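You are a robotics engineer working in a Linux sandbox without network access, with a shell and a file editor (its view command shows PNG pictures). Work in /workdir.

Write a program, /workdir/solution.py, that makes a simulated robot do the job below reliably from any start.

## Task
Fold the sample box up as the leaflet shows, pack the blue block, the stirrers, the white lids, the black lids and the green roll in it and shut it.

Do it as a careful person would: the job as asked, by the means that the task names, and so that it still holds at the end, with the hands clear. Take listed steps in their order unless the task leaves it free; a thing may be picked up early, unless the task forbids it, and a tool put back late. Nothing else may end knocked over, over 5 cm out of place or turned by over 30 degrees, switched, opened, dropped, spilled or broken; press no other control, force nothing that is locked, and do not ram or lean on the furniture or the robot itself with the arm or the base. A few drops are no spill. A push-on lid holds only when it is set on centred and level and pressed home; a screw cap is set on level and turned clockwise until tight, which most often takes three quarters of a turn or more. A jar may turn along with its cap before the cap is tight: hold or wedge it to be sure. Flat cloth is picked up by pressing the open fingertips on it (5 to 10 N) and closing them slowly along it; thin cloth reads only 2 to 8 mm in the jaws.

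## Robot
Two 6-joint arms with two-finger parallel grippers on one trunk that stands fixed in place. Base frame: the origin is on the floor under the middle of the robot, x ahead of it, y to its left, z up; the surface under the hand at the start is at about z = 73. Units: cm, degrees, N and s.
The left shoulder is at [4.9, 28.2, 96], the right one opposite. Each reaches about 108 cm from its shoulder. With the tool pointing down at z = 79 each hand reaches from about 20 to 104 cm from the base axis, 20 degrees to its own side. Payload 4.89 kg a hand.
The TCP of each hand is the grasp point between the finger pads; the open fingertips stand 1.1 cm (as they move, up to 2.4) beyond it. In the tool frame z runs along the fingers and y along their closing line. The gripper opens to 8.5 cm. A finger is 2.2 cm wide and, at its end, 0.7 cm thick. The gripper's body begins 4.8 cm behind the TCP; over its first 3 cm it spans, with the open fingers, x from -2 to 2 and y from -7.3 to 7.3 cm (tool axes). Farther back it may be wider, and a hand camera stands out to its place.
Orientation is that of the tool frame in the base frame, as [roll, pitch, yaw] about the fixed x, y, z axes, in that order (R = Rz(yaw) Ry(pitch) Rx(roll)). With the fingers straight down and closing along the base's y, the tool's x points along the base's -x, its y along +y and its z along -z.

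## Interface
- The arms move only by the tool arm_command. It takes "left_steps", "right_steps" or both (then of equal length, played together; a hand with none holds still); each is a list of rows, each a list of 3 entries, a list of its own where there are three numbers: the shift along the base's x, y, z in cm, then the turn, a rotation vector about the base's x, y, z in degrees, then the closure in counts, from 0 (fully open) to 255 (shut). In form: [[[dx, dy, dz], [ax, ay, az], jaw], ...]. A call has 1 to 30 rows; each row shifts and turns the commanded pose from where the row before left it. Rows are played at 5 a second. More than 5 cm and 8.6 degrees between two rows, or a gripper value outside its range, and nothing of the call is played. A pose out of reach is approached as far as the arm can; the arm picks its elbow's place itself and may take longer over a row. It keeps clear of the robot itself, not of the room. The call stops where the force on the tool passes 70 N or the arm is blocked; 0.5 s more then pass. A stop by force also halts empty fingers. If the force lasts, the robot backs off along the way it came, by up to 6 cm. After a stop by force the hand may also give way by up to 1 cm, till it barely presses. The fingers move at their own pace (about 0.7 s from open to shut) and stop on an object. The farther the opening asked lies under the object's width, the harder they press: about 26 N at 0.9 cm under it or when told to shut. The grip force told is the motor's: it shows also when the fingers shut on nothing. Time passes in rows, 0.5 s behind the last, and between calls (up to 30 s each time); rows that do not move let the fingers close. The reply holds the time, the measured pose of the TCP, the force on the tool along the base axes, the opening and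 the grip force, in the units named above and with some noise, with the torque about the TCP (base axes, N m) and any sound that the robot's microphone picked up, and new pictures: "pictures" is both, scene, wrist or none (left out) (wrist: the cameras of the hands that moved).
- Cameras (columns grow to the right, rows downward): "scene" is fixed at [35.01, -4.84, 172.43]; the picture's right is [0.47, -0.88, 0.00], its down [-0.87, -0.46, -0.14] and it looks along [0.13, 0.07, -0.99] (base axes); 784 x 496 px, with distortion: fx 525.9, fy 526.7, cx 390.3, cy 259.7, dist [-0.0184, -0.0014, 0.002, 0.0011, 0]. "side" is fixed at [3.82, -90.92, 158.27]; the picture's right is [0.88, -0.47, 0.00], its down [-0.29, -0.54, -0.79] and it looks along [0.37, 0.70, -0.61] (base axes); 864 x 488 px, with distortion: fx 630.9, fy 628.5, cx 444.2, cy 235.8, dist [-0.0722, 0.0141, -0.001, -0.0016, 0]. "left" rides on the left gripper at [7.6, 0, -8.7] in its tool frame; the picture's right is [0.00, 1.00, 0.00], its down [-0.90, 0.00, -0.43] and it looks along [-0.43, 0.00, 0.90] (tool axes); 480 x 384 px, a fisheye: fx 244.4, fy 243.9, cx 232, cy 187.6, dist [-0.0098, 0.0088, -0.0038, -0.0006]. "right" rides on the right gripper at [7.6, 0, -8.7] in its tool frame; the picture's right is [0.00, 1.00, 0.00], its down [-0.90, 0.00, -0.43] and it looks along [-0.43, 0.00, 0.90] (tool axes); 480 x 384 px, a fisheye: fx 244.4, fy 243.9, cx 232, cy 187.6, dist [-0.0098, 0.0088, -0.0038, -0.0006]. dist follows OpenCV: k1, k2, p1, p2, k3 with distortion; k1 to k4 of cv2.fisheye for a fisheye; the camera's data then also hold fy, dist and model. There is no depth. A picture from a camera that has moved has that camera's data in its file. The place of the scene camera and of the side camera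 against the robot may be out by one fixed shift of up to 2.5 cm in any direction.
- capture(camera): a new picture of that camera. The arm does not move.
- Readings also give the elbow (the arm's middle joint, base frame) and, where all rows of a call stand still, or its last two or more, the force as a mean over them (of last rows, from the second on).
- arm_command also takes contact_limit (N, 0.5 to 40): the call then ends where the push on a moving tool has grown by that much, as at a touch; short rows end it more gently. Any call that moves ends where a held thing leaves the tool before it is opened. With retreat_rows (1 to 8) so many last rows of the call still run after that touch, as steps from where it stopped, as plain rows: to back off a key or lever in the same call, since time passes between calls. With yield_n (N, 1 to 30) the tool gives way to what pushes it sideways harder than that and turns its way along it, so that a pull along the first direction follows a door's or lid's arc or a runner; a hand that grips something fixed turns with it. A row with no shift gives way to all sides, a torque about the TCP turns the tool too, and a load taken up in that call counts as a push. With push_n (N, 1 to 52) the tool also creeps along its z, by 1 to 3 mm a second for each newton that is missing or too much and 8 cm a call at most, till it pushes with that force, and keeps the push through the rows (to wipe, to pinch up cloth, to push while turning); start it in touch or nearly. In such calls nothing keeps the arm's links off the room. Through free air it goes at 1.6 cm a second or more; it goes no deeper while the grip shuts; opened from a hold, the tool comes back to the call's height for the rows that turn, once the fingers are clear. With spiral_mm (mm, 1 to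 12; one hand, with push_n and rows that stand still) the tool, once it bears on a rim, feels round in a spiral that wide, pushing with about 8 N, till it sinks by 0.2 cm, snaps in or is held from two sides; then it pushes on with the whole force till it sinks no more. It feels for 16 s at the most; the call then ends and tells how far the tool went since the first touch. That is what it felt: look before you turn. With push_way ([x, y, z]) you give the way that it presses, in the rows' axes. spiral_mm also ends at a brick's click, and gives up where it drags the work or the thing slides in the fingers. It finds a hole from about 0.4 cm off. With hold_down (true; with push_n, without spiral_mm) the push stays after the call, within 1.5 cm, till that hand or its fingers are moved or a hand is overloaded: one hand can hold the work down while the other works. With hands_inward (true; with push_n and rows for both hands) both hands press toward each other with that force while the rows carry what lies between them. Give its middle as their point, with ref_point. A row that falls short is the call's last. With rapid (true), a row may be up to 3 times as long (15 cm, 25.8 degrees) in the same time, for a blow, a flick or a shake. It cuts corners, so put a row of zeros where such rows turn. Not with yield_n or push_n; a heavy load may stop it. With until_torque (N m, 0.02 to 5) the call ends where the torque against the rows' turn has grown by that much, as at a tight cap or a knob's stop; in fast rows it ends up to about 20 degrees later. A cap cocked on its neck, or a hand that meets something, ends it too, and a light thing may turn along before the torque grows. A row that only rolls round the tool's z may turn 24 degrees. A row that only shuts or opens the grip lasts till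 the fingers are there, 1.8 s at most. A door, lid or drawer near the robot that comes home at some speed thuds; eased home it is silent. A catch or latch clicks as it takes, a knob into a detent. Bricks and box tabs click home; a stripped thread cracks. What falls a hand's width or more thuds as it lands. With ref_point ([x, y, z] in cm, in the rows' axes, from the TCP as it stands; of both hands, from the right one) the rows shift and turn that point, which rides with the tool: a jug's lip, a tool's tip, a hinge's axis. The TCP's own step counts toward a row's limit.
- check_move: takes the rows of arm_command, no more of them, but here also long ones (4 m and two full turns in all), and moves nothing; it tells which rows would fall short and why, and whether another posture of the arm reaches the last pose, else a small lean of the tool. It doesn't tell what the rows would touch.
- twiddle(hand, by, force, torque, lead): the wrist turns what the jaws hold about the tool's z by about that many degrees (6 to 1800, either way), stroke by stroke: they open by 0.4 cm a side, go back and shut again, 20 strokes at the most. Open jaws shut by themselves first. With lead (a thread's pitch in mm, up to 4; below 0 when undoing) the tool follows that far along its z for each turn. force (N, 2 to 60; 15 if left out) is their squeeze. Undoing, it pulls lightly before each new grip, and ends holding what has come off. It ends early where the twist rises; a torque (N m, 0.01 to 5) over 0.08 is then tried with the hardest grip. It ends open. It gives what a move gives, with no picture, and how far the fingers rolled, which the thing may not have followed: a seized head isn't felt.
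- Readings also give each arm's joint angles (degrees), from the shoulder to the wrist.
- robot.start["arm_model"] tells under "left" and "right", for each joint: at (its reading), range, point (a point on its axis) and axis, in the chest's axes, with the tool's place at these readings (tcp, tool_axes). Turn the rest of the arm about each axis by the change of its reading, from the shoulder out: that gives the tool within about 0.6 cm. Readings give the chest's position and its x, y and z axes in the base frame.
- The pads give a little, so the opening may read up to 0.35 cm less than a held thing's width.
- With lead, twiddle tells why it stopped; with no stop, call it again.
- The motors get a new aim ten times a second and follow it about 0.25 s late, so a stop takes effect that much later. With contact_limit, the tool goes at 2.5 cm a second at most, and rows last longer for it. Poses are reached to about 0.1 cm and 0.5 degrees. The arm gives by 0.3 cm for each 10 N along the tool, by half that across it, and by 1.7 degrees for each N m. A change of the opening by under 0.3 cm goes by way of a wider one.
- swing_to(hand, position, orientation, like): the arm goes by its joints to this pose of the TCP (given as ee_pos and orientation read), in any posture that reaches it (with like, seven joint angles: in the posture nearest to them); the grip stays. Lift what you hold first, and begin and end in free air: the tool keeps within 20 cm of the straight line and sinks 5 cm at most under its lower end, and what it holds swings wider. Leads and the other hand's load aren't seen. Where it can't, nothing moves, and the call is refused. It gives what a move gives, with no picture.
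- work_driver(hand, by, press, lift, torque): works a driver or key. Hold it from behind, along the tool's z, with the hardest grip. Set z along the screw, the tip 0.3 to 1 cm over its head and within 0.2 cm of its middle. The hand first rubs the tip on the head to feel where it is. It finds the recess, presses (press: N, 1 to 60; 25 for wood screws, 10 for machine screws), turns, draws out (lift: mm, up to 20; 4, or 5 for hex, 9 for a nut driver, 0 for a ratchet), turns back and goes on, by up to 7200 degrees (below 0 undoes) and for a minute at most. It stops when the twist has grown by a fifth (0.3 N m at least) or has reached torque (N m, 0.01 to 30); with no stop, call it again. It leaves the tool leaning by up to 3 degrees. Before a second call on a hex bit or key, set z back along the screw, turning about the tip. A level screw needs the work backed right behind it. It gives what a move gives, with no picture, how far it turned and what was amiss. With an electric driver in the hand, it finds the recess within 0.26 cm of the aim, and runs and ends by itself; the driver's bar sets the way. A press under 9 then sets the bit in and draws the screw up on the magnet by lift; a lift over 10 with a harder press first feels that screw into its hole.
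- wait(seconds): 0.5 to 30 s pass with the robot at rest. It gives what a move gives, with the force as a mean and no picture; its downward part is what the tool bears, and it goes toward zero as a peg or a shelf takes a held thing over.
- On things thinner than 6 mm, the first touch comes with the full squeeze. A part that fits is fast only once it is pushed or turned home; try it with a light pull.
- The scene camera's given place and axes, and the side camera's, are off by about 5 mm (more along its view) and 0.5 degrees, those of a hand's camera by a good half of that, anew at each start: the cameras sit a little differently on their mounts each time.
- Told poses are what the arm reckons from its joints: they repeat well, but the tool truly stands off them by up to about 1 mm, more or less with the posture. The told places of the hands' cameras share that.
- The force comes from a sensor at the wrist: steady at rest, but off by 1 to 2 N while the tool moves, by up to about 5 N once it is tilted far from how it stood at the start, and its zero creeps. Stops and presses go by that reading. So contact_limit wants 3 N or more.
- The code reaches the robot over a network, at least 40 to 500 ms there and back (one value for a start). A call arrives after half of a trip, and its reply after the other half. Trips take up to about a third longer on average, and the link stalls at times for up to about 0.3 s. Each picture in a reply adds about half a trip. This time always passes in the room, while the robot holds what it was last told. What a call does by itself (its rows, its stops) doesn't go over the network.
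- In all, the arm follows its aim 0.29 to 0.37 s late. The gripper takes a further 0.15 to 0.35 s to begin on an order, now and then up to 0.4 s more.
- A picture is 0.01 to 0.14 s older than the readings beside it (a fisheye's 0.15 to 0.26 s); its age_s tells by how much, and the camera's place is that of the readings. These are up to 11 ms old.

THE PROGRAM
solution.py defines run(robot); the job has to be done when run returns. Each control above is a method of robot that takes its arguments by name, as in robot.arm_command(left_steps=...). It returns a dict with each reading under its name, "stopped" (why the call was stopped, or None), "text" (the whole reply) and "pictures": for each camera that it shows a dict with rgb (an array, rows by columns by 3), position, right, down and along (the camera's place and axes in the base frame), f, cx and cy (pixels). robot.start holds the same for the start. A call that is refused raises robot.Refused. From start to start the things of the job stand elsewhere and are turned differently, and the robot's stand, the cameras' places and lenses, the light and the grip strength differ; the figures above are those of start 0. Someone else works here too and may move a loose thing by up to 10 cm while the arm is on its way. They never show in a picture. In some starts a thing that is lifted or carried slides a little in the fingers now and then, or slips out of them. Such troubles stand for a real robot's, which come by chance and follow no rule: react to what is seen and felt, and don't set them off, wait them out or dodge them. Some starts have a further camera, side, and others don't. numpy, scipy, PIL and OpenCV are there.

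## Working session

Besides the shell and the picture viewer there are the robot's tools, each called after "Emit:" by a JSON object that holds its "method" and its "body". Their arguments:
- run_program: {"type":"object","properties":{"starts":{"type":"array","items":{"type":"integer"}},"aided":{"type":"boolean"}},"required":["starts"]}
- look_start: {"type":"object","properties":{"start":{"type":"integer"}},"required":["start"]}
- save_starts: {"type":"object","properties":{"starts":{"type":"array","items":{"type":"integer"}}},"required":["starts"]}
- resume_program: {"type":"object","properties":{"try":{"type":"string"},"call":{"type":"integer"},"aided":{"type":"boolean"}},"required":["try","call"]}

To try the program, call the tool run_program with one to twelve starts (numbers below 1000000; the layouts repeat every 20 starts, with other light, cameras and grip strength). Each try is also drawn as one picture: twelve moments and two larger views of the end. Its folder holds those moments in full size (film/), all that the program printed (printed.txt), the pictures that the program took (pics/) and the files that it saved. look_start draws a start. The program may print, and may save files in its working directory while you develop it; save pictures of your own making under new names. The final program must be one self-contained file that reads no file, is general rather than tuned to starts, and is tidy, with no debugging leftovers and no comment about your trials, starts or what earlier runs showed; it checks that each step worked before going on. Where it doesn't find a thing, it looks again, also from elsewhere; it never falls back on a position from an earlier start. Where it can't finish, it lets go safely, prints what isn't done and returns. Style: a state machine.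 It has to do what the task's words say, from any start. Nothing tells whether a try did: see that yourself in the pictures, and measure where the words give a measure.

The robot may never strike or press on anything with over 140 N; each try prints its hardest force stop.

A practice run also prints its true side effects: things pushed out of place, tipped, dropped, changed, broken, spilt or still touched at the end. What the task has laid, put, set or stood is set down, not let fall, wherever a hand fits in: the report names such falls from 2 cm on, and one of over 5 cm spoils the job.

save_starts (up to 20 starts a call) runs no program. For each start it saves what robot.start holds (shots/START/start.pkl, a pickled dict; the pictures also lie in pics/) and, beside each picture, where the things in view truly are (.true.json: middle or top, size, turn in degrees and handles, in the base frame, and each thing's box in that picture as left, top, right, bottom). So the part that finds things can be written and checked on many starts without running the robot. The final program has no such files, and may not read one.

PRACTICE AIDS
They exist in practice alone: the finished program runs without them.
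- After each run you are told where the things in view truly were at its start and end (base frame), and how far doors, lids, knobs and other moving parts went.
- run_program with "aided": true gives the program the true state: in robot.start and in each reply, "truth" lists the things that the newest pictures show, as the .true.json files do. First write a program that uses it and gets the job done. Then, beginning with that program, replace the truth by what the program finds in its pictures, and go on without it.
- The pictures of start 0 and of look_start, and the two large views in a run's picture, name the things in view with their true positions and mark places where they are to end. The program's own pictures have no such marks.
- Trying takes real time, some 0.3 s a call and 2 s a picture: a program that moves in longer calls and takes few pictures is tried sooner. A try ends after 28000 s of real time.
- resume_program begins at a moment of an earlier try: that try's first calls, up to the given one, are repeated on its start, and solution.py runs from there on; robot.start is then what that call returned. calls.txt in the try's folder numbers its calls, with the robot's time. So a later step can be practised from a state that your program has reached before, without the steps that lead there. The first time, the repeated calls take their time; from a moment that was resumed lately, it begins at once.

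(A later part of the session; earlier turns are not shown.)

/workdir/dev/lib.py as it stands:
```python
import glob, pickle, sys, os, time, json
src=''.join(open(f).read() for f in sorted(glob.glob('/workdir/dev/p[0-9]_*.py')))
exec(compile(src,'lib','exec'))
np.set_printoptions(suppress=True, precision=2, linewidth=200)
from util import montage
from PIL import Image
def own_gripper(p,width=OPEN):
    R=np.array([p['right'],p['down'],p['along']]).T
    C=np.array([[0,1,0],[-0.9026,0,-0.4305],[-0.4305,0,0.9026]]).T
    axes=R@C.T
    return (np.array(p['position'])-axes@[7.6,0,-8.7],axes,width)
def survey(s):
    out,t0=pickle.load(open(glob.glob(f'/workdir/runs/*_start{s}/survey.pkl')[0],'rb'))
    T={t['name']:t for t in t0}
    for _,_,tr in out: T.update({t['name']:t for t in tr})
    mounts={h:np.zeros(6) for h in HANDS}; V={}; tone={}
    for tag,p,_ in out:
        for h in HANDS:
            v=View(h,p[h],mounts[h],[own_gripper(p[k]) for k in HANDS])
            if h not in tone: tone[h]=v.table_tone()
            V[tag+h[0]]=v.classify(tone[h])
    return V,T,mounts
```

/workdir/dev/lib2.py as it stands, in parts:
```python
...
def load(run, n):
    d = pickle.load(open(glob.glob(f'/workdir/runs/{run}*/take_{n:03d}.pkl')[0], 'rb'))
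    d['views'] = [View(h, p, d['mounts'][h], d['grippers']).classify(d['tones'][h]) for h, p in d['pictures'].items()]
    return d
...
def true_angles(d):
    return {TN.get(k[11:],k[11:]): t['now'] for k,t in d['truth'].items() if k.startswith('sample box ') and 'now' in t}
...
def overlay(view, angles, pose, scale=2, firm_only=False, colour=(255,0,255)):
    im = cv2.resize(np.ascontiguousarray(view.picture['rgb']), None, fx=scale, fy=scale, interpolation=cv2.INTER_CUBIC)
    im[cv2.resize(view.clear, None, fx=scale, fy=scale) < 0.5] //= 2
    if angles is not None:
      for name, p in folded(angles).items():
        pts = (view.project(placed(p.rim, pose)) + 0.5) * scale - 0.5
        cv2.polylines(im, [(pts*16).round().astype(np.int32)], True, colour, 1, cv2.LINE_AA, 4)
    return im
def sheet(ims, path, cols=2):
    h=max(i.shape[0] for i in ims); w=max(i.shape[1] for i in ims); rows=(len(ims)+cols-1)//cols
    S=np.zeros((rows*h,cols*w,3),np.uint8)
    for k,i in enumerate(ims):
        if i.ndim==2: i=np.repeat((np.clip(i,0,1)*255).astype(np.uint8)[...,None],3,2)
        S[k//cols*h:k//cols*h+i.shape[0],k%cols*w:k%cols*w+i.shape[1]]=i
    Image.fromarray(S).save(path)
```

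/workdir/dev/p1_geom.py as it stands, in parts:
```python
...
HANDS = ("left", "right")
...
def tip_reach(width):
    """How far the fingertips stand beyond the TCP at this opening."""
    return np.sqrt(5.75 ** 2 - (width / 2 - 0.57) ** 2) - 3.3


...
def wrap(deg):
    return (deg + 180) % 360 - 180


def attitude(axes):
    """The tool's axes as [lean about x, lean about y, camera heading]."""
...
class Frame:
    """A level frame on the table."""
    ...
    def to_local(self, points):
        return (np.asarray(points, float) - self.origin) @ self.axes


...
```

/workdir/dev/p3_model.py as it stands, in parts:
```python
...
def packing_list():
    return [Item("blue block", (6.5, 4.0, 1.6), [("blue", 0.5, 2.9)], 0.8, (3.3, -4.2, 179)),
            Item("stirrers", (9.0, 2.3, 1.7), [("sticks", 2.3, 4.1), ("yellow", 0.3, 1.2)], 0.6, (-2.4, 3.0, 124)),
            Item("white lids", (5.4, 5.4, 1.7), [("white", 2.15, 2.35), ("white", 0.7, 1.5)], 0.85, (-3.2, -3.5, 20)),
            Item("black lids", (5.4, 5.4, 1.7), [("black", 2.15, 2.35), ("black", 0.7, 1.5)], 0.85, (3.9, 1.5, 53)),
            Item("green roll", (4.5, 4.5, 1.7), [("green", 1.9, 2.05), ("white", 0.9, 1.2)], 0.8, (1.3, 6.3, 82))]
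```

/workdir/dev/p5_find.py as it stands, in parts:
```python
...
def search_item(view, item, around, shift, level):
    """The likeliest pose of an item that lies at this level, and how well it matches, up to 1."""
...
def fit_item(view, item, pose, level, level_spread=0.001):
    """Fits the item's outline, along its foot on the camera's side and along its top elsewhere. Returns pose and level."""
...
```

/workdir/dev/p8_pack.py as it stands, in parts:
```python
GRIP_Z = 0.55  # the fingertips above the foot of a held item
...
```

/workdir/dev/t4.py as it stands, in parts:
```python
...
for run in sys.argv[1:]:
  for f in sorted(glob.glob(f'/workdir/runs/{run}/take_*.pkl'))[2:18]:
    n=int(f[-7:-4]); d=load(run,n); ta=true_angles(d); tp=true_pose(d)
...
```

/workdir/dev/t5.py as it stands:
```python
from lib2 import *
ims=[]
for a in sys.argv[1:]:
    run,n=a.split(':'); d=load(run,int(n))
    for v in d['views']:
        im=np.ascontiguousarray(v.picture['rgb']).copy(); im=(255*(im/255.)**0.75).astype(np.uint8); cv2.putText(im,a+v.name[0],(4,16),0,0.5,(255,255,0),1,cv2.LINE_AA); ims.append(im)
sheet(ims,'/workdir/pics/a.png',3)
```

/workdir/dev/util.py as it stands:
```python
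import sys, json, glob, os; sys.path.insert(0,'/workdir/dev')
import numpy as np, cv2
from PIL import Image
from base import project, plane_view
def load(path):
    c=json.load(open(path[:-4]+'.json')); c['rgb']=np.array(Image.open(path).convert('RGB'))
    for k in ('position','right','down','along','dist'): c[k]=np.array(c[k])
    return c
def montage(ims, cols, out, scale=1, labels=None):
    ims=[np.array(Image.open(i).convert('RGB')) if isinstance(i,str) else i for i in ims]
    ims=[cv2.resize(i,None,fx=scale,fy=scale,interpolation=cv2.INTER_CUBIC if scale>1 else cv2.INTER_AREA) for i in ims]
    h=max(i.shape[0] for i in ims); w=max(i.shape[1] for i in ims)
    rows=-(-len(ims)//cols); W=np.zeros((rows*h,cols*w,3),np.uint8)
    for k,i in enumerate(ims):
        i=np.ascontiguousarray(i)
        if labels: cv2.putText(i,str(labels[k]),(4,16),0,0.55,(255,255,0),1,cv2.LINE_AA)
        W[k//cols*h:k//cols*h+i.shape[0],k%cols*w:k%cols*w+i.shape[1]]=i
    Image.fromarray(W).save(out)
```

View /workdir/pics/a.png

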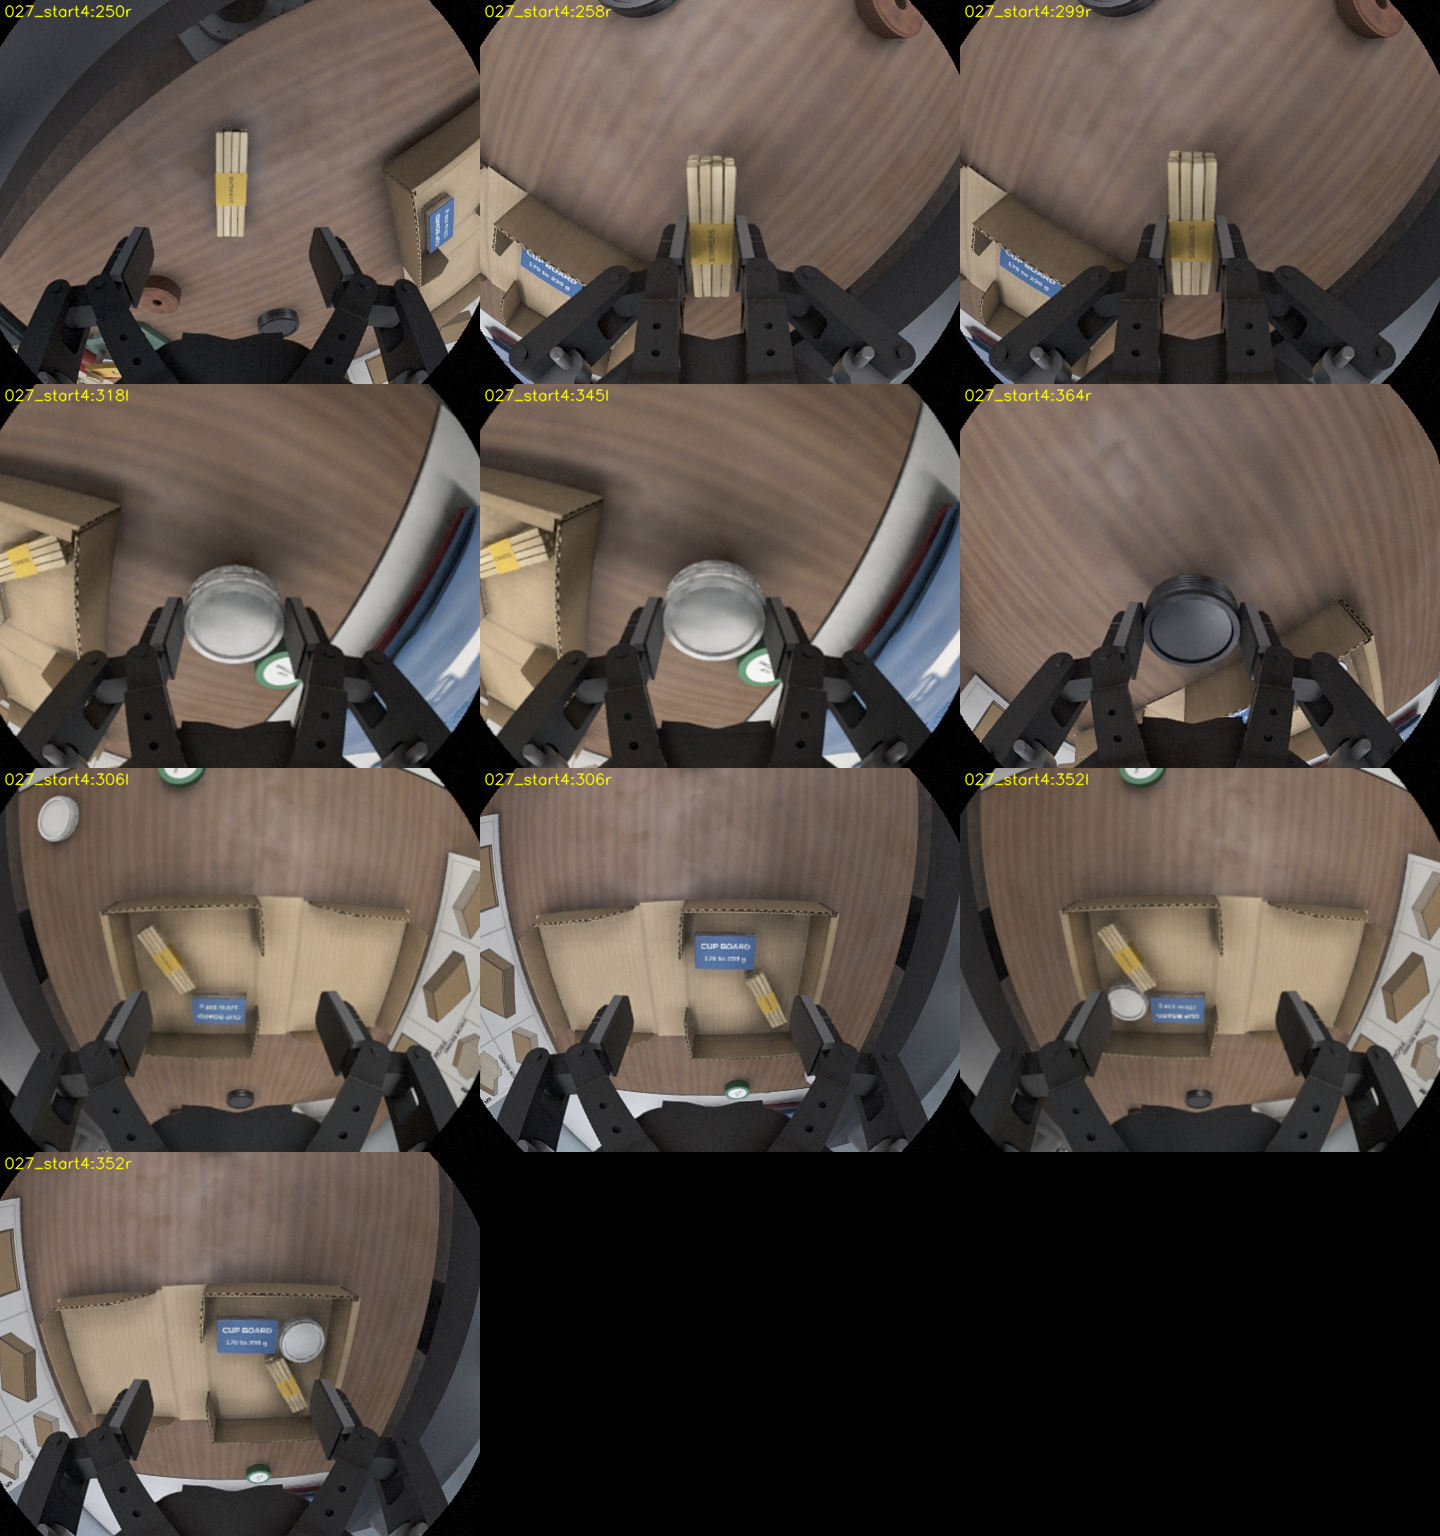

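```bash
cd /workdir/dev && cat > t6.py <<'EOF'
from lib2 import *
for run in sys.argv[1:]:
  for f in sorted(glob.glob(f'/workdir/runs/{run}/take_*.pkl')):
    d=pickle.load(open(f,'rb'))
    if not d['tag'].startswith('PACK') or len(d['pictures'])!=1: continue
    h=list(d['pictures'])[0]; tcp,ax,w=d['grippers'][HANDS.index(h)]
    if w>7: continue
    d=load(run,d['n']); it=[i for i in packing_list() if i.name in d['tag']][0]; t=d['truth'][it.name]
    tip=tcp+ax[:,2]*tip_reach(w); hd=attitude(ax)[2]; Fm=Frame(*tip[:2],0,hd); c=np.array(t['centre'])
    foot=tip[2]-73-GRIP_Z; v=d['views'][0]
    p,m=search_item(v,it,[*tip[:2],hd],1.8,foot); q,lv=fit_item(v,it,p,foot,0.1)
    print(run,d['n'],it.name,'true',Fm.to_local(c)[:2],f"sag {foot-(c[2]-73-it.height/2):.2f} tilt {t.get('tilt')}",f'| m{m:.2f}',Fm.to_local([*p[:2],0])[:2],'fit',Fm.to_local([*q[:2],0])[:2],f'sag {foot-lv:.2f}', f'{wrap(2*(q[2]-hd))/2:.0f}')
EOF
python3 t6.py 027_start4 027_start10 027_start13 027_start7; cd ..; ./S 027_start10 59 72 'SEE left'; ./S 027_start13 115 150 'SEE left\|fit T'
```

```text
027_start4 185 blue block true [-0.03  0.01] sag -0.32 tilt 0 | m0.76 [-0.1 -0. ] fit [-0.17 -0.04] sag -0.01 1
027_start4 239 blue block true [-0.03  0.03] sag 0.08 tilt 0 | m0.78 [ 0.2  -0.09] fit [-0.01 -0.12] sag -0.03 0
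027_start4 258 stirrers true [-0.27  0.01] sag -0.08 tilt 0 | m0.61 [-0.29  0.66] fit [-0.49  0.59] sag -0.03 -10
027_start4 299 stirrers true [-0.08 -0.02] sag -0.06 tilt 0 | m0.62 [-0.14 -0.03] fit [-0.39  0.04] sag -0.01 -3
027_start4 318 white lids true [-0.31  0.02] sag 0.20 tilt 0 | m0.51 [0.01 0.95] fit [-0.14  1.  ] sag -0.02 -19
027_start4 345 white lids true [-0.05  0.  ] sag 0.12 tilt 0 | m0.54 [ 0.63 -0.01] fit [0.6  0.02] sag -0.01 -19
027_start4 364 black lids true [-0.36  0.  ] sag -0.09 tilt 0 | m0.82 [ 0.56 -0.07] fit [ 0.56 -0.07] sag 0.00 -52
027_start4 389 black lids true [ 0.01 -0.05] sag -0.11 tilt 0 | m0.86 [ 0.54 -0.21] fit [ 0.4  -0.32] sag -0.02 -52
027_start4 414 black lids true [-0.03 -0.03] sag -0.00 tilt 0 | m0.87 [ 0.62 -0.15] fit [0.5  0.01] sag -0.04 -52
027_start4 439 black lids true [-0.04  0.06] sag -0.00 tilt 0 | m0.86 [ 0.54 -0.21] fit [ 0.45 -0.09] sag -0.03 -52
027_start10 184 blue block true [ 0.06 -0.03] sag -0.39 tilt 0 | m0.73 [ 1.03 -0.76] fit [ 1.07 -0.84] sag 0.00 28
027_start10 203 stirrers true [-0.33  0.02] sag -0.42 tilt 0 | m0.60 [-0.28  0.66] fit [-0.58  0.66] sag -0.02 -9
027_start10 222 white lids true [ 0.25 -0.06] sag -0.28 tilt 0 | m0.23 [0.54 0.66] fit [0.44 0.72] sag -0.01 -19
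027_start10 241 black lids true [-0.63  0.08] sag -0.23 tilt 0 | m0.66 [-0.24 -0.18] fit [-0.37 -0.32] sag -0.01 -52
027_start13 192 blue block true [ 0.26 -0.02] sag -0.47 tilt 0 | m0.76 [ 0.05 -0.08] fit [-0.04 -0.09] sag -0.01 -0
027_start13 211 stirrers true [-0.05 -0.03] sag -0.50 tilt 0 | m0.62 [-0.28  0.61] fit [-0.48  0.43] sag -0.02 -6
027_start13 230 stirrers true [-0.14 -0.01] sag -0.38 tilt 0 | m0.61 [-0.03 -0.6 ] fit [-0.29 -0.3 ] sag 0.02 1
027_start13 270 stirrers true [0.27 0.01] sag -0.04 tilt 0 | m0.63 [ 0.18 -0.51] fit [ 0.06 -0.42] sag -0.00 3
027_start7 180 blue block true [-0.13 -0.04] sag 0.18 tilt 0 | m0.75 [-0.1 -0. ] fit [ 0.   -0.06] sag 0.04 -0
027_start7 205 blue block true [-0.1   0.06] sag 0.25 tilt 0 | m0.75 [ 0.1 -0.1] fit [-0.04 -0.05] sag 0.01 -1
027_start7 230 blue block true [-0.2  -0.01] sag 0.18 tilt 0 | m0.74 [ 0.1 -0.1] fit [-0.14 -0.09] sag 0.00 -0
027_start7 255 blue block true [-0.13 -0.03] sag 0.06 tilt 0 | m0.77 [0. 0.] fit [-0.04 -0.07] sag -0.01 -1
  [59] t=126.2 | L -1.11,1.79,5.61 F-0,0,0 | R -12.05,-11.98,15.98 F1,0,0
  [60] t=128.8 cl | L -1.15,1.79,0.81 F0,-0,-0
  [61] t=130.3 press | L -1.12,1.76,0.36 F-8,3,46
  [62] SEE right box[39.4, 6.1, 73.1] yaw1.0 RS=81 LS=81 RFE=84 LFE=83 LBE=-33
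    fit T [39.44  6.14  0.75] share 0.94 err [ 0.04  0.04 -0.25] RS=80 LS=83
  [63] t=132.3 | l 51N | R -13.18,-11.39,8.96 F0,-0,1 w1.45
  [64] t=135.0 | l 50N | R -13.20,-10.66,-0.06 F-0,-24,5 w1.45
  [65] t=139.0 | l 50N | R -10.17,-16.67,4.58 F-0,1,0 w1.45
== CHECK_FOLD lift the front wall (after call 65, cpu 8)
  [66] t=142.1 | L 4.91,7.28,15.87 F0,0,0 | R 4.92,-7.47,15.95 F-0,0,0
  [68] SEE right box[39.5, 6.2, 73.1] yaw0.0 RS=81 LS=81 RFE=84 LFE=83 RBE=-32 LBE=-34 FW=24
    fit T [39.46  6.22 -0.1 ] share 0.84 err [-0.04  0.02 -0.1 ] RS=81 LS=80 FW=23
    fit T [39.45  6.19  0.02] share 0.73 err [-0.05 -0.01  0.02] RS=81 LS=80
    crease FW 20..32
    fit T [39.48  6.26 -0.27] share 0.86 err [-0.02  0.06 -0.27] RS=80 LS=82 FW=23
== FOLD roll the front wall over (after call 68, cpu 9)
  [69] t=146.8 | L 3.32,1.27,5.41 F0,-0,-0 | R -15.03,-2.06,15.97 F-0,0,0
  [70] t=149.4 cl | L 3.33,1.29,0.67 F0,-0,0
  [71] t=151.0 press | L 3.35,1.26,0.53 F-7,0,29
  [72] SEE right box[39.5, 6.2, 73.1] yaw0.0 RS=81 LS=81 RFE=84 LFE=83 RBE=-32 LBE=-34 FW=24
    fit T [39.45  6.25 -0.26] share 0.98 err [-0.05  0.05 -0.26] RS=80 LS=83 FW=24
  [115] SEE right box[54.1, 5.9, 73.2] yaw-33.0 RBE=84 LBE=85 WT=83 IW=96
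    crease LBE 74..94
== FOLD lift the back wall (after call 115, cpu 12)
  [116] t=277.6 | L 2.77,1.62,5.23 F0,0,-0 | R 11.80,-12.07,15.68 F-1,-0,0 
  [117] t=280.4 cl | L 2.73,1.63,0.46 F0,0,1 
  [118] t=282.2 press | L 2.78,1.62,0.33 F-12,-4,47 
  [119] SEE right box[54.1, 5.9, 73.1] yaw-33.0 RS=89 LS=89 LFE=90 RBE=84 LBE=85 FW=89 WT=83 IW=96
  [120] t=285.8 | l 50N | R 11.04,-11.53,8.73 F-0,1,0 w0.67 
  [121] t=288.5 | l 48N | R 11.20,-10.75,0.08 F1,-24,15 w0.67 
  [122] t=292.9 | l 48N | R 9.36,-16.87,3.43 F-0,1,0 w0.59 
== CHECK_FOLD lift the back wall (after call 122, cpu 12)
  [123] t=297.1 | L 4.77,7.28,15.56 F0,-0,-0 | R 4.87,-7.54,15.62 F0,0,0 
  [125] SEE right box[54.3, 5.9, 73.1] yaw-33.0 RBE=84 LBE=85 WT=83 IW=96
    crease BW 0..4
    crease BW 0..4
== FOLD lift the back wall (after call 125, cpu 13)
  [126] t=301.1 | L 2.82,1.60,5.04 F1,0,0 | R 11.81,-12.08,15.69 F0,0,0 
  [127] t=303.9 cl | L 2.82,1.60,0.44 F0,-0,4 
  [128] t=305.8 press | L 2.85,1.59,0.32 F-10,-4,48 
  [129] SEE right box[54.3, 5.9, 73.1] yaw-33.0 RS=89 LS=89 LFE=90 RBE=84 LBE=85 FW=89 WT=83 IW=96
  [130] t=309.3 | l 50N | R 11.11,-11.47,8.66 F0,0,1 w0.63 
  [131] t=312.0 | l 49N | R 11.17,-10.77,0.06 F1,-25,16 w0.63 
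  [132] t=316.4 | l 48N | R 9.31,-16.81,3.45 F-1,1,0 w0.59 
== CHECK_FOLD lift the back wall (after call 132, cpu 13)
  [133] t=317.9 | L 2.84,1.54,2.42 F0,1,-1 | R 9.35,-16.75,6.46 F0,1,0 w0.59 stopped in row 4 (left hand): the held thing left the tool
  [134] t=321.6 | L 4.94,7.45,15.96 F0,0,-0 | R 4.90,-7.54,16.03 F-0,1,0 
  [136] SEE right box[54.5, 5.9, 73.1] yaw-32.0 RBE=85 LBE=85 WT=83 IW=96 BW=10
    crease BW 4..12
== FOLD raise the back wall (after call 136, cpu 13)
  [137] t=325.8 | L -0.03,3.95,5.46 F0,0,0 | R 23.80,-7.07,18.02 F0,0,0 
  [138] t=328.6 cl | L -0.02,3.96,0.84 F2,1,6 
  [139] t=330.4 press | L 0.24,4.03,0.49 F6,-0,20 
  [140] SEE right box[54.4, 6.0, 73.1] yaw-32.0 LS=89 RFE=90 LFE=90 RBE=85 LBE=83 FW=89 WT=83 IW=96 BW=10
  [141] t=337.9 | l 26N | R 9.13,-5.12,20.82 F-0,1,0 w0.00 
  [142] t=342.4 | l 25N | R 29.63,-5.13,20.07 F-0,0,1 w0.00 
== CHECK_FOLD raise the back wall (after call 142, cpu 14)
  [143] t=346.2 | L 4.89,7.28,15.83 F0,-0,-1 | R 4.89,-7.64,16.06 F0,1,0 
  [145] SEE right box[54.2, 6.1, 73.1] yaw-32.0 RS=91 LS=89 LFE=90 RBE=84 LBE=80 WT=83 BW=10
    crease BW 18..34
== FOLD fold the right wing up (after call 145, cpu 14)
  [146] t=350.3 | L 9.07,1.87,5.99 F0,1,-0 | R 20.66,-15.12,15.97 F-0,1,1 
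  [147] t=353.7 cl | L 11.19,1.89,0.60 F1,0,4 
  [148] t=355.5 press | L 11.25,1.89,0.34 F-10,-2,42 
  [149] SEE right box[54.3, 6.1, 73.1] yaw-32.0 RS=91 LS=89 RBE=84 LBE=80
  [150] t=358.3 | l 46N | R 20.70,-15.12,9.01 F-0,0,1 w0.00 
```

```bash
cd /workdir; ./S 027_start7 100 168 'SEE left\|fit T' | cut -c1-170; ./S 027_start10 73 110 'SEE left\|fit T' | grep -B3 -A1 "stopped" | cut -c1-170; cd dev; python3 t5.py 027_start13:136 027_start13:140 027_start13:145 027_start13:149
```

```text
  [101] SEE right box[66.8, -0.5, 73.1] yaw-179.0 RBE=83 LBE=83 WT=81 IW=98
    crease LBE 74..92
== FOLD lift the back wall (after call 101, cpu 10)
  [102] t=234.9 | L 2.94,-1.83,5.20 F0,-0,-0 | R 12.20,11.98,15.63 F0,-0,0 
  [103] t=237.5 cl | L 2.95,-1.86,0.48 F1,0,3 
  [104] t=239.0 press | L 2.80,-1.85,0.27 F8,-4,44 w8.64 
  [105] SEE right box[66.8, -0.5, 73.1] yaw-179.0 RS=89 LS=89 RFE=90 RBE=83 LBE=83 FW=89 WT=81 IW=98
  [106] t=241.9 | l 51N | R 11.41,11.45,8.60 F0,-0,0 w0.72 
  [107] t=245.1 | l 50N | R 11.37,10.74,-0.06 F2,24,14 w0.68 
  [108] t=249.2 | l 50N | R 9.71,16.72,3.31 F-0,0,-0 w0.64 
== CHECK_FOLD lift the back wall (after call 108, cpu 10)
  [109] t=250.4 | L 2.75,-1.88,2.38 F-1,-1,-3 | R 9.50,16.83,6.46 F-2,1,-2 w0.64 stopped in row 4 (left hand): the held thing left the tool
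  [110] t=253.8 | L 5.20,-7.40,16.26 F1,0,-0 | R 5.19,7.47,16.21 F0,-0,0 
  [112] SEE right box[66.9, -0.4, 73.1] yaw-179.0 RBE=83 LBE=83 WT=81 IW=98 BW=10
    crease BW 4..14
    crease BW 4..14
== FOLD lift the back wall (after call 112, cpu 11)
  [113] t=257.9 | L 3.23,-1.75,5.79 F0,-0,-1 | R 12.22,11.97,16.21 F-0,-0,0 
  [114] t=260.5 cl | L 3.19,-1.73,1.02 F1,-1,0 
  [115] t=262.0 press | L 3.17,-1.74,0.33 F7,-2,37 
  [116] SEE right box[66.9, -0.4, 73.1] yaw-179.0 RS=89 LS=89 RFE=90 RBE=83 LBE=83 FW=89 WT=81 IW=98 BW=10
  [117] t=264.9 | l 47N | R 11.51,11.37,9.26 F0,-0,0 w0.68 
  [118] t=268.0 | l 49N | R 11.57,10.55,0.12 F3,19,0 w0.20 
  [119] t=272.1 | l 48N | R 9.74,16.69,4.02 F-0,0,0 w0.52 
== CHECK_FOLD lift the back wall (after call 119, cpu 11)
  [120] t=273.4 | L 3.04,-1.77,2.40 F-2,-0,-3 | R 9.52,16.73,7.19 F-2,1,-2 w0.52 stopped in row 4 (left hand): the held thing left the tool
  [121] t=276.8 | L 5.16,-7.45,16.23 F1,-0,-0 | R 5.16,7.47,16.21 F-0,0,0 
  [123] SEE right box[67.0, -0.2, 73.1] yaw-180.0 RBE=83 LBE=83 WT=81 IW=98 BW=11
    crease BW 6..16
== FOLD raise the back wall (after call 123, cpu 11)
  [124] t=280.1 | L 24.20,-6.97,18.18 F0,-1,-0 | R 0.24,3.99,5.70 F0,-0,0 
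  [125] t=282.8 cl | R 0.29,3.95,0.88 F-0,-0,0 
  [126] t=284.3 press | R 0.24,3.95,0.52 F7,1,24 
  [128] t=291.2 | L 9.63,-4.94,21.02 F0,-0,-1 w0.00 | r 27N 
  [129] t=296.4 | L 30.00,-4.92,20.15 F0,-0,-1 w0.00 | r 27N 
== CHECK_FOLD raise the back wall (after call 129, cpu 12)
  [130] t=300.8 | L 5.17,-7.50,16.12 F1,-0,0 | R 5.12,7.54,15.78 F0,-0,0 
  [132] SEE right box[67.3, -0.3, 73.1] yaw-180.0 RS=89 LS=89 LFE=90 RBE=83 LBE=81 WT=81 BW=11
    crease BW 20..32
== FOLD fold the right wing up (after call 132, cpu 12)
  [133] t=304.1 | L 21.07,-14.99,16.15 F1,-0,-0 | R 9.36,2.03,5.91 F-0,-0,1 
  [134] t=307.3 cl | R 11.42,1.99,0.54 F1,-0,6 
  [135] t=308.8 press | R 11.41,1.98,0.35 F6,3,44 
  [137] t=312.1 | L 21.04,-15.04,9.16 F0,0,-0 w0.00 | r 46N 
  [138] t=314.7 | L 21.05,-14.15,0.10 F0,-15,3 w0.00 | r 46N 
  [139] t=321.4 | L 20.94,-7.51,0.88 F0,1,4 w0.00 | r 46N 
  [140] t=323.3 | L 21.03,-12.63,8.17 F1,-0,-0 w0.00 | r 46N 
== CHECK_FOLD fold the right wing up (after call 140, cpu 12)
  [141] t=327.5 | L 5.21,-7.53,16.18 F0,-0,-0 | R 5.12,7.52,15.56 F0,0,-0 
  [143] SEE right box[67.3, -0.3, 73.1] yaw-180.0 RBE=83 LBE=81 WT=81 BW=4 RW=89
    crease BW 6..14
    crease RW 70..76
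== FOLD fold the left wing up (after call 143, cpu 13)
  [144] t=331.0 | L 9.41,-1.97,6.31 F0,-0,-0 | R 20.96,14.99,15.58 F-0,-0,0 
  [145] t=334.1 cl | L 11.52,-1.98,0.82 F0,-0,0 
  [146] t=335.8 press | L 11.55,-1.97,0.32 F9,-4,41 
  [147] SEE right box[67.3, -0.3, 73.1] yaw-180.0 RS=89 LS=89 RBE=83 LBE=81 RW=89
  [148] t=338.6 | l 47N | R 20.95,14.94,8.56 F0,0,0 w0.00 
  [149] t=341.2 | l 46N | R 20.88,14.28,-0.02 F0,19,14 w0.00 
  [150] t=347.9 | l 46N | R 20.91,7.77,0.58 F1,9,14 w0.00 
  [151] t=349.8 | l 45N | R 21.04,12.66,7.63 F-0,0,-0 w0.00 
== CHECK_FOLD fold the left wing up (after call 151, cpu 13)
  [152] t=353.8 | L 5.13,-7.51,15.53 F1,-0,-0 | R 5.21,7.43,15.57 F-0,0,0 
  [154] SEE right box[67.3, -0.3, 73.1] yaw179.0 RBE=83 LBE=81 WT=81 BW=4 RW=89
    crease BW 6..14
    crease LW 72..120
== FOLD fold the lid's flap up (after call 154, cpu 14)
  [155] t=358.7 | L 29.07,-4.56,17.61 F0,-1,-0 | R 9.41,1.91,5.79 F-0,-0,0 
  [156] t=361.8 cl | R 11.49,1.93,0.47 F-0,-1,6 
  [157] t=363.4 press | R 11.47,1.92,0.36 F9,2,44 
  [159] t=366.5 | L 32.35,-4.51,8.53 F0,-0,-0 w0.00 | r 47N 
  [160] t=368.7 | L 31.95,-4.52,-0.03 F0,-1,2 w0.00 | r 5N stopped in row 9 (left hand): the force on the tool passed its limit at 70 N
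!! Failed stopped in row 9 (left hand): the force on the tool passed its limit at 70 N
== RECOVER fold the lid's flap up (after call 160, cpu 14)
  [161] t=372.5 | L 32.00,-4.53,16.03 F1,-0,-1 w3.00 | r 4N
  [162] t=375.4 | R 11.25,1.97,16.02 F-0,0,-0
== SURVEY fold the lid's flap up (after call 162, cpu 14)
  [163] t=380.0 | L 17.67,-18.98,34.02 F1,-0,-0 | R 17.15,18.97,34.01 F-0,0,-0
  [165] SEE right box[67.4, -0.3, 73.1] yaw179.0 RS=89 LS=89 RBE=83 LBE=81 LID=6 RW=89 LW=93
    fit L [ 56.93  -0.09 179.01] share 0.30 err [-10.47   0.21   0.01] BW=28 RW=72 LW=92 FLAP=76
    fit L [ 67.37  -0.5  178.73] share 0.80 err [-0.03 -0.2  -0.27] BW=8 RW=70 LW=95
== CHECK_FOLD fold the lid's flap up (after call 165, cpu 15)
  [166] t=383.3 | L 5.11,-7.46,16.08 F0,-0,-0 | R 5.02,7.46,16.01 F-0,0,0
  [168] SEE right box[67.4, -0.3, 73.1] yaw179.0 RBE=83 LBE=81 WT=81 BW=4 LW=93
    crease BW 4..16
    crease FLAP 92..96
== PACK pack the blue block (after call 168, cpu 16)
  [73] t=157.9 | l 28N | R -8.85,-1.96,7.33 F-1,0,5
  [74] t=161.6 | l 31N | R -5.98,-1.91,0.89 F1,0,6 w4.16
  [75] t=162.5 | l 30N | R -6.19,-1.93,0.79 F-8,-2,3 w3.20 stopped in row 2 (right hand): the held thing left the tool
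  [76] t=164.8 | l 30N | R -7.21,-1.99,0.91 F-5,1,0 w0.92
--
    crease FW 88..92
== FOLD fold the right back ear in (after call 82, cpu 10)
  [83] t=181.8 | L -0.17,2.19,5.44 F1,-0,-0 | R 9.40,-16.71,15.84 F0,-0,0 w5.04
  [84] t=184.7 cl | L -0.26,2.17,0.88 F0,0,0 stopped in row 2 (left hand): TOUCH
  [85] t=186.2 press | L -0.24,2.19,0.54 F-0,0,23
--
  [102] t=226.8 cl | L 0.45,0.01,0.64 F0,0,-0
  [103] t=228.4 press | L 0.45,0.01,0.36 F-5,2,30
  [104] SEE right box[39.6, 6.2, 73.1] yaw0.0 RS=89 LS=89 LFE=90 RBE=83 LBE=84 FW=89 WT=91 IW=88
  [105] t=229.9 | L 0.18,-0.01,0.43 F-0,1,3 stopped in row 4 (left hand): the force on the tool passed its limit at 70 N
!! Failed stopped in row 4 (left hand): the force on the tool passed its limit at 70 N
== RECOVER lift the back wall (after call 105, cpu 11)
```

View /workdir/pics/a.png

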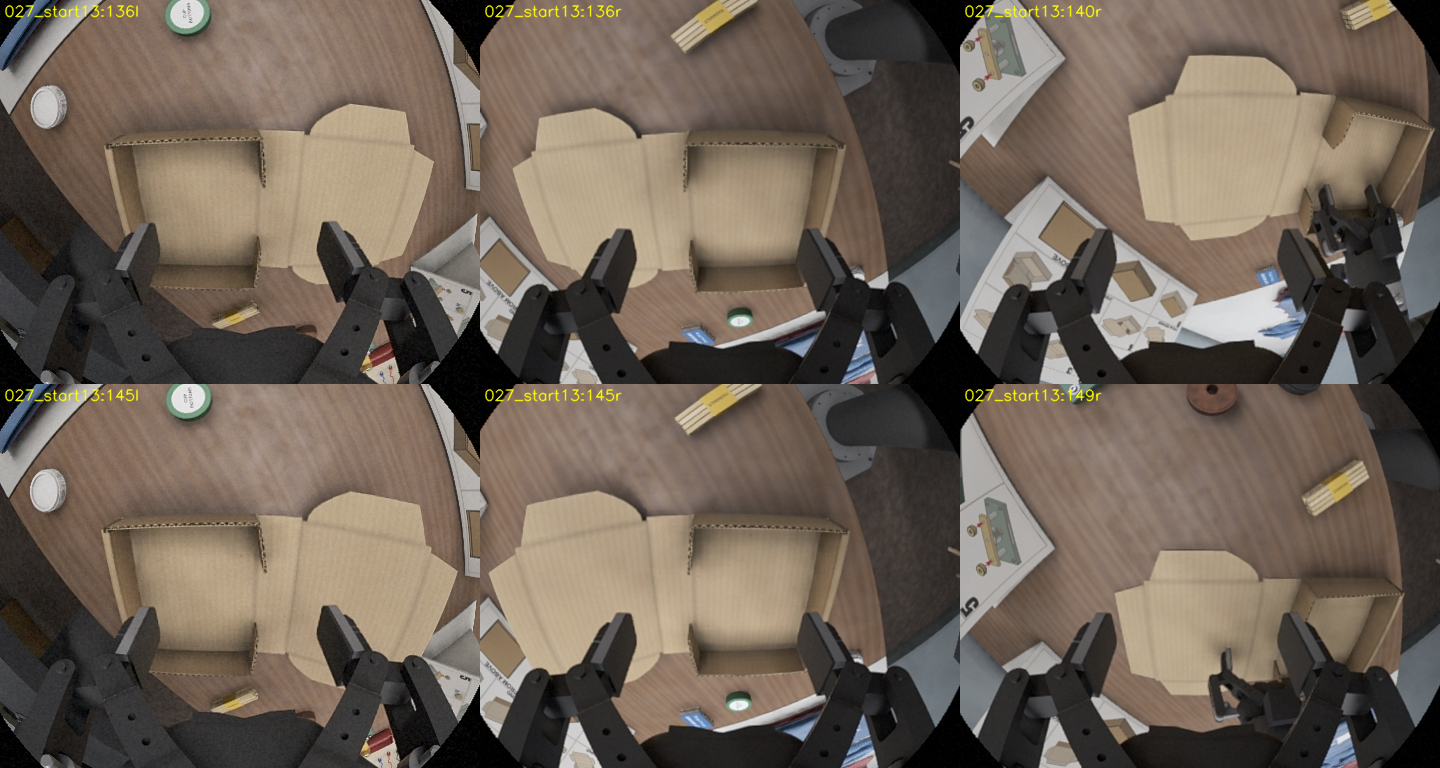

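```bash
cd /workdir; ls pics; cd dev; python3 - <<'EOF'
from PIL import Image
im=Image.open('/workdir/start0/pics/000_scene.png').crop((400,0,710,200)).resize((1395,900),Image.LANCZOS).rotate(17,Image.BICUBIC); im.save('/workdir/pics/b.png')
EOF
```

```text
a.png
m.png
m2.png
```

```bash
cd /workdir/dev; python3 - <<'EOF'
from util import *
import numpy as np
# rectify the leaflet (start 0: stands behind the box) from the hand camera or side camera
c=load('/workdir/start0/pics/000_side.png'); Image.fromarray(c['rgb']).crop((380,60,700,300)).resize((1280,960),Image.LANCZOS).save('/workdir/pics/c.png')
EOF
```

```text
(no output)
```

View /workdir/pics/b.png

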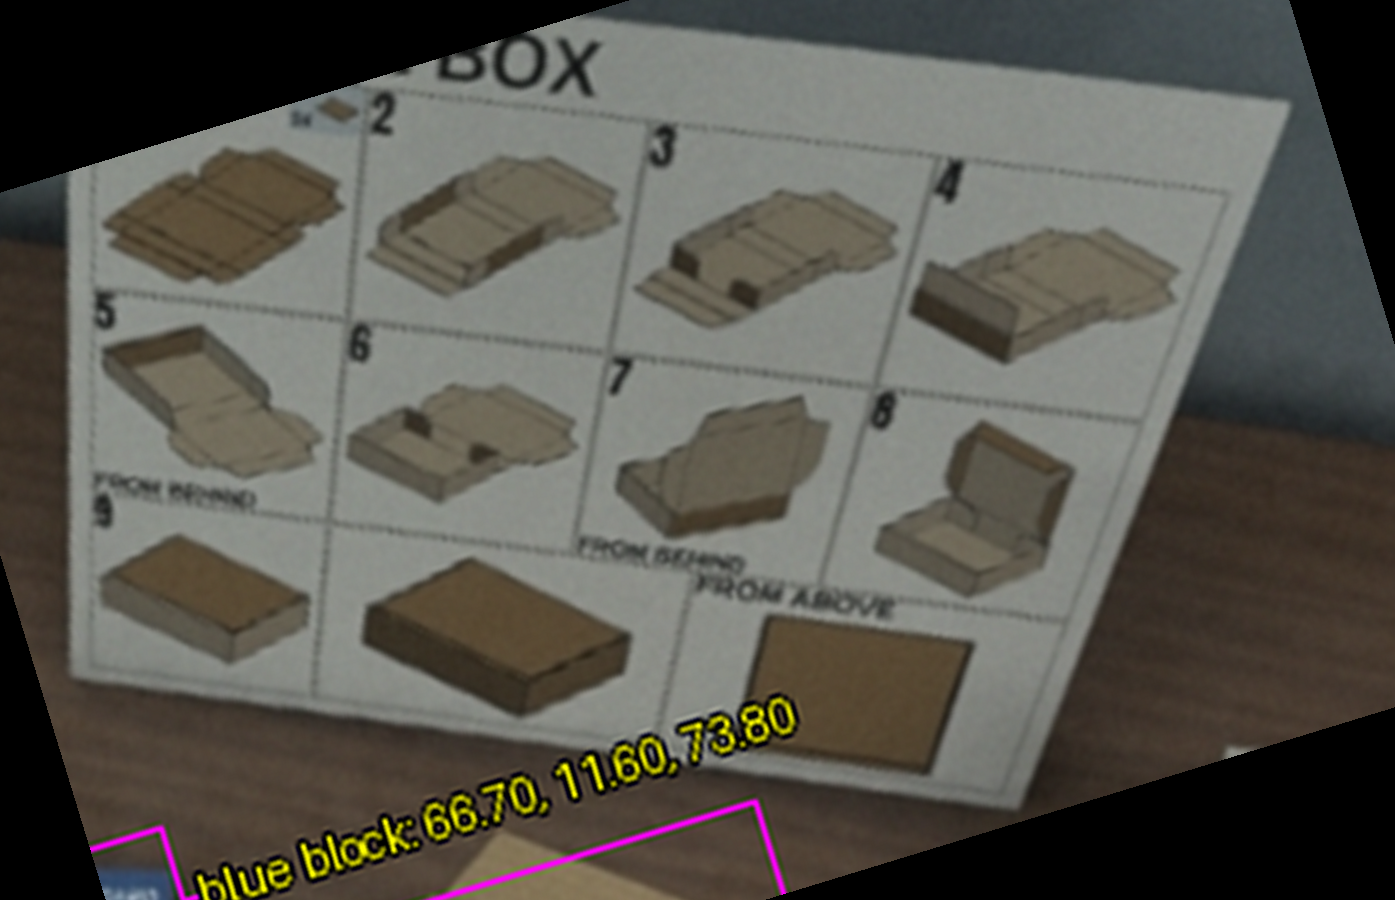

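```bash
cd /workdir; ./S 027_start10 44 53 'SEE left\|fit T' | cut -c1-170; grep -h -A3 "LBE=" runs/021_start4/log.txt runs/02[02]_start4/log.txt 2>/dev/null | grep -B1 -A1 " R -3\.\| R -2\.[5-9]" | cut -c1-200 | head; grep -l "drag toward" runs/*/solution.py
```

```text
  [44] SEE right box[39.3, 6.1, 73.1] yaw1.0 RS=80 LS=81 RFE=84 LFE=84 RBE=-32 LBE=-33
    crease RFE 0..120
== FOLD lift the front wall (after call 44, cpu 6)
  [45] t=102.3 | L -1.07,1.78,5.47 F-0,0,0 | R -11.93,-12.04,15.77 F0,-0,0 
  [46] t=105.0 cl | L -1.10,1.80,0.64 F0,0,-0 
  [47] t=106.5 press | L -1.08,1.80,0.36 F-8,3,47 w8.60 
  [48] SEE right box[39.3, 6.1, 73.1] yaw1.0 RS=81 LS=81 RFE=84 LFE=84 LBE=-33
  [49] t=108.5 | l 50N | R -13.11,-11.42,8.74 F0,-1,1 w1.47 
  [50] t=110.6 | l 4N | R -13.05,-10.99,-0.06 F-1,-1,2 w1.47 stopped in row 8 (right hand): the force on the tool passed its limit at 70 N
!! Failed stopped in row 8 (right hand): the force on the tool passed its limit at 70 N
== RECOVER lift the front wall (after call 50, cpu 6)
  [51] t=113.6 | L -1.07,1.86,16.05 F-0,0,-0
  [52] t=116.5 | R -13.05,-10.97,15.97 F0,-0,0 w4.49
== SURVEY lift the front wall (after call 52, cpu 6)
  [53] t=119.2 | L 10.74,12.75,34.07 F-0,0,-0 | R 10.14,-25.27,33.98 F-0,-0,0
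runs/021_start4/solution.py
```

```bash
cd /workdir; grep -n "" runs/021_start4/log.txt | sed -n 20,30p | cut -c1-220; grep -h "" runs/02[67]_start*/log.txt | grep -E "\| [LR] [-0-9.]+,[-0-9.]+,(-0\.[0-9]+|0\.[01][0-9]) F" | sed 's/stops so.*//' | cut -c1-100 | head -50
```

```text
20:right_joint angles: [39.0, 21.1, 0.0, 121.2, 142.5, 90.2, 38.7]
21:right_elbow: [17.5, -31.81, 135.6]
22:right joints allow a turn about the tool's z of: [130.0, -210.0]
23:chest position: [-0.05, -0.01, 96.01]
24:chest axes: [[1.0, 0.0, 0.0007], [0.0, 1.0, 0.0], [-0.0007, 0.0, 1.0]]
25:heard: click, click
26:[2]  SEE right box[42.9, 1.3, 73.1] yaw0.0 tilt0 RS=89 LS=89 RFE=90 LFE=90 RBE=-32 FW=90 WT=82 IW=97
27:sample box [42.9, 1.3, 73.1] None
28:sample box inside None None
29:sample box wall top [35.6, 1.3, 77.9] 81.8
30:sample box inner wall [36.0, 1.3, 75.6] 97.3
  [26] t=41.9 | l 25N | R 0.00,-15.41,0.08 F-1,-17,5 w8.55 
  [36] t=63.6 | L -0.05,15.39,0.00 F1,18,6 w8.53 | r 25N 
  [65] t=130.1 | l 51N | R -13.12,-10.69,0.10 F-1,-29,13 w1.44 
  [41] t=63.8 | l 26N | R 0.00,-15.34,0.01 F-1,-13,2 w8.53 
  [51] t=85.3 | L -0.07,15.41,-0.01 F0,17,5 w8.53 | r 26N 
  [80] t=153.8 | l 50N | R -13.27,-10.73,-0.01 F-3,-24,12 w1.48 
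  [26] t=43.7 | l 26N | R -0.10,-15.43,0.00 F-1,-18,5 w8.53 
  [36] t=66.0 | L -0.07,15.35,-0.01 F1,18,4 w8.53 | r 26N 
  [65] t=134.6 | l 50N | R -13.24,-10.77,0.02 F-1,-26,14 w1.51 
  [26] t=44.1 | L 0.01,-15.35,-0.01 F-0,-15,3 w8.52 | r 26N 
  [36] t=66.0 | l 27N | R 0.07,15.46,-0.04 F1,19,10 w8.56 
  [65] t=139.6 | l 50N | R -13.07,10.76,0.00 F-0,21,10 w1.48 
  [66] t=140.8 | l 50N | R -13.18,10.65,-0.01 F-0,22,10 w1.48 
  [67] t=141.9 | l 50N | R -13.19,10.62,-0.01 F-2,23,9 w1.48 
  [11] t=21.0 | l 25N | R 0.00,-15.45,-0.04 F0,-16,2 w8.51 
  [21] t=42.9 | L -0.14,15.34,-0.03 F1,16,4 w8.51 | r 25N 
  [50] t=110.6 | l 4N | R -13.05,-10.99,-0.06 F-1,-1,2 w1.47 
  [64] t=135.0 | l 50N | R -13.20,-10.66,-0.06 F-0,-24,5 w1.45 
  [124] t=261.1 | L 11.34,10.58,0.03 F0,19,6 w0.60 | r 50N 
  [144] t=305.2 | l 46N | R 20.82,-14.25,-0.07 F1,-13,4 w0.00 
  [155] t=331.4 | L 20.80,14.12,0.00 F-2,13,10 w0.00 | r 47N 
  [166] t=359.2 | L 31.62,4.43,-0.02 F11,0,5 w0.00 | r 45N 
  [167] t=360.3 | L 31.61,4.45,-0.01 F18,-2,4 w0.00 | r 45N 
  [198] t=416.4 cl | R -8.59,-24.61,0.15 F-0,0,1 w4.71 
  [217] t=448.4 cl | L -11.69,19.87,0.19 F0,-0,0 w7.84 
  [41] t=76.8 | l 26N | R -0.09,-15.39,0.00 F1,-17,6 w8.55 
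  [51] t=101.5 | L -0.06,15.38,-0.03 F-1,19,5 w8.51 | r 26N 
  [80] t=178.7 | L -13.06,10.79,0.00 F-1,22,6 w1.44 | r 50N 
  [121] t=288.5 | l 48N | R 11.20,-10.75,0.08 F1,-24,15 w0.67 
  [131] t=312.0 | l 49N | R 11.17,-10.77,0.06 F1,-25,16 w0.63 
  [151] t=361.1 | l 45N | R 20.78,-14.27,0.06 F2,-14,5 w0.00 
  [162] t=390.3 | L 20.70,14.20,0.01 F-1,14,10 w0.00 | r 46N 
  [173] t=421.1 | l 46N | R 31.55,-4.40,0.08 F7,1,11 w0.00 
  [174] t=422.5 | l 46N | R 31.56,-4.41,0.09 F14,2,9 w0.00 
  [187] t=454.1 cl | L 7.86,28.41,0.02 F0,0,-0 w6.40 
  [188] t=456.1 | L 7.85,28.41,0.10 F0,0,-0 w4.00 
  [206] t=490.2 cl | R 4.62,-21.71,0.07 F-1,0,0 w4.74 
  [207] t=492.2 | R 4.60,-21.64,0.05 F-0,-0,1 w2.29 
  [234] t=539.9 cl | L -2.09,17.61,0.16 F-2,-0,9 w2.29 
  [26] t=43.8 | l 26N | R 0.03,-15.33,0.01 F-1,-17,6 w8.53 
  [36] t=66.2 | L -0.06,15.40,0.00 F1,20,7 w8.55 | r 25N 
  [65] t=137.1 | l 52N | R -13.23,-10.72,0.02 F-2,-28,14 w1.51 
  [126] t=272.8 | L 11.37,10.61,0.04 F1,21,3 w0.65 | r 51N 
  [146] t=318.5 | l 47N | R 20.84,-14.21,0.01 F-2,-13,5 w0.00 
  [157] t=345.2 | L 20.79,14.23,0.02 F0,17,10 w0.00 | r 46N 
  [168] t=373.7 | L 31.65,4.53,0.02 F13,1,4 w0.00 | r 46N 
  [26] t=44.2 | L 0.00,-15.37,-0.03 F-1,-16,2 w8.52 | r 26N 
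  [36] t=68.0 | l 25N | R 0.08,15.52,-0.06 F-1,17,8 w8.56 
  [65] t=141.3 | l 50N | R -13.17,10.78,0.01 F-1,21,10 w1.52 
  [66] t=142.5 | l 50N | R -13.24,10.70,0.02 F-1,23,10 w1.52 
```

```bash
cd /workdir/dev && cat > t7.py <<'EOF'
from lib2 import *
ims=[]
for a in sys.argv[1:]:
    run,n=a.split(':'); d=load(run,int(n)); ta=true_angles(d); print({k:round(v) for k,v in ta.items()})
    for v in d['views']: ims+= [overlay(v,ta,d['pose'],1), v.maps['card']*(0.5+0.5*v.clear)]
sheet(ims,'/workdir/pics/a.png',4)
EOF
python3 t7.py 027_start4:173 027_start7:168 027_start13:145
```

```text
{'right wing': 92, 'right back ear': 84, 'right side': 90, 'lid': 0, 'left back ear': 84, 'left side': 90, 'left wing': 93, 'back wall': 3, 'left front ear': 90, 'right front ear': 90, 'front wall': 91, 'wall top': 93, 'inner wall': 86, 'flap': 78}
{'left side': 89, 'left back ear': 81, 'left front ear': 90, 'left wing': 93, 'right wing': 89, 'right back ear': 83, 'right side': 89, 'lid': 6, 'back wall': 4, 'right front ear': 90, 'front wall': 90, 'wall top': 81, 'inner wall': 98, 'flap': 1}
{'right back ear': 84, 'right side': 91, 'right wing': 0, 'back wall': 10, 'lid': 0, 'right front ear': 90, 'left front ear': 90, 'front wall': 90, 'wall top': 83, 'inner wall': 96, 'left side': 89, 'left back ear': 80, 'left wing': 0}
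```

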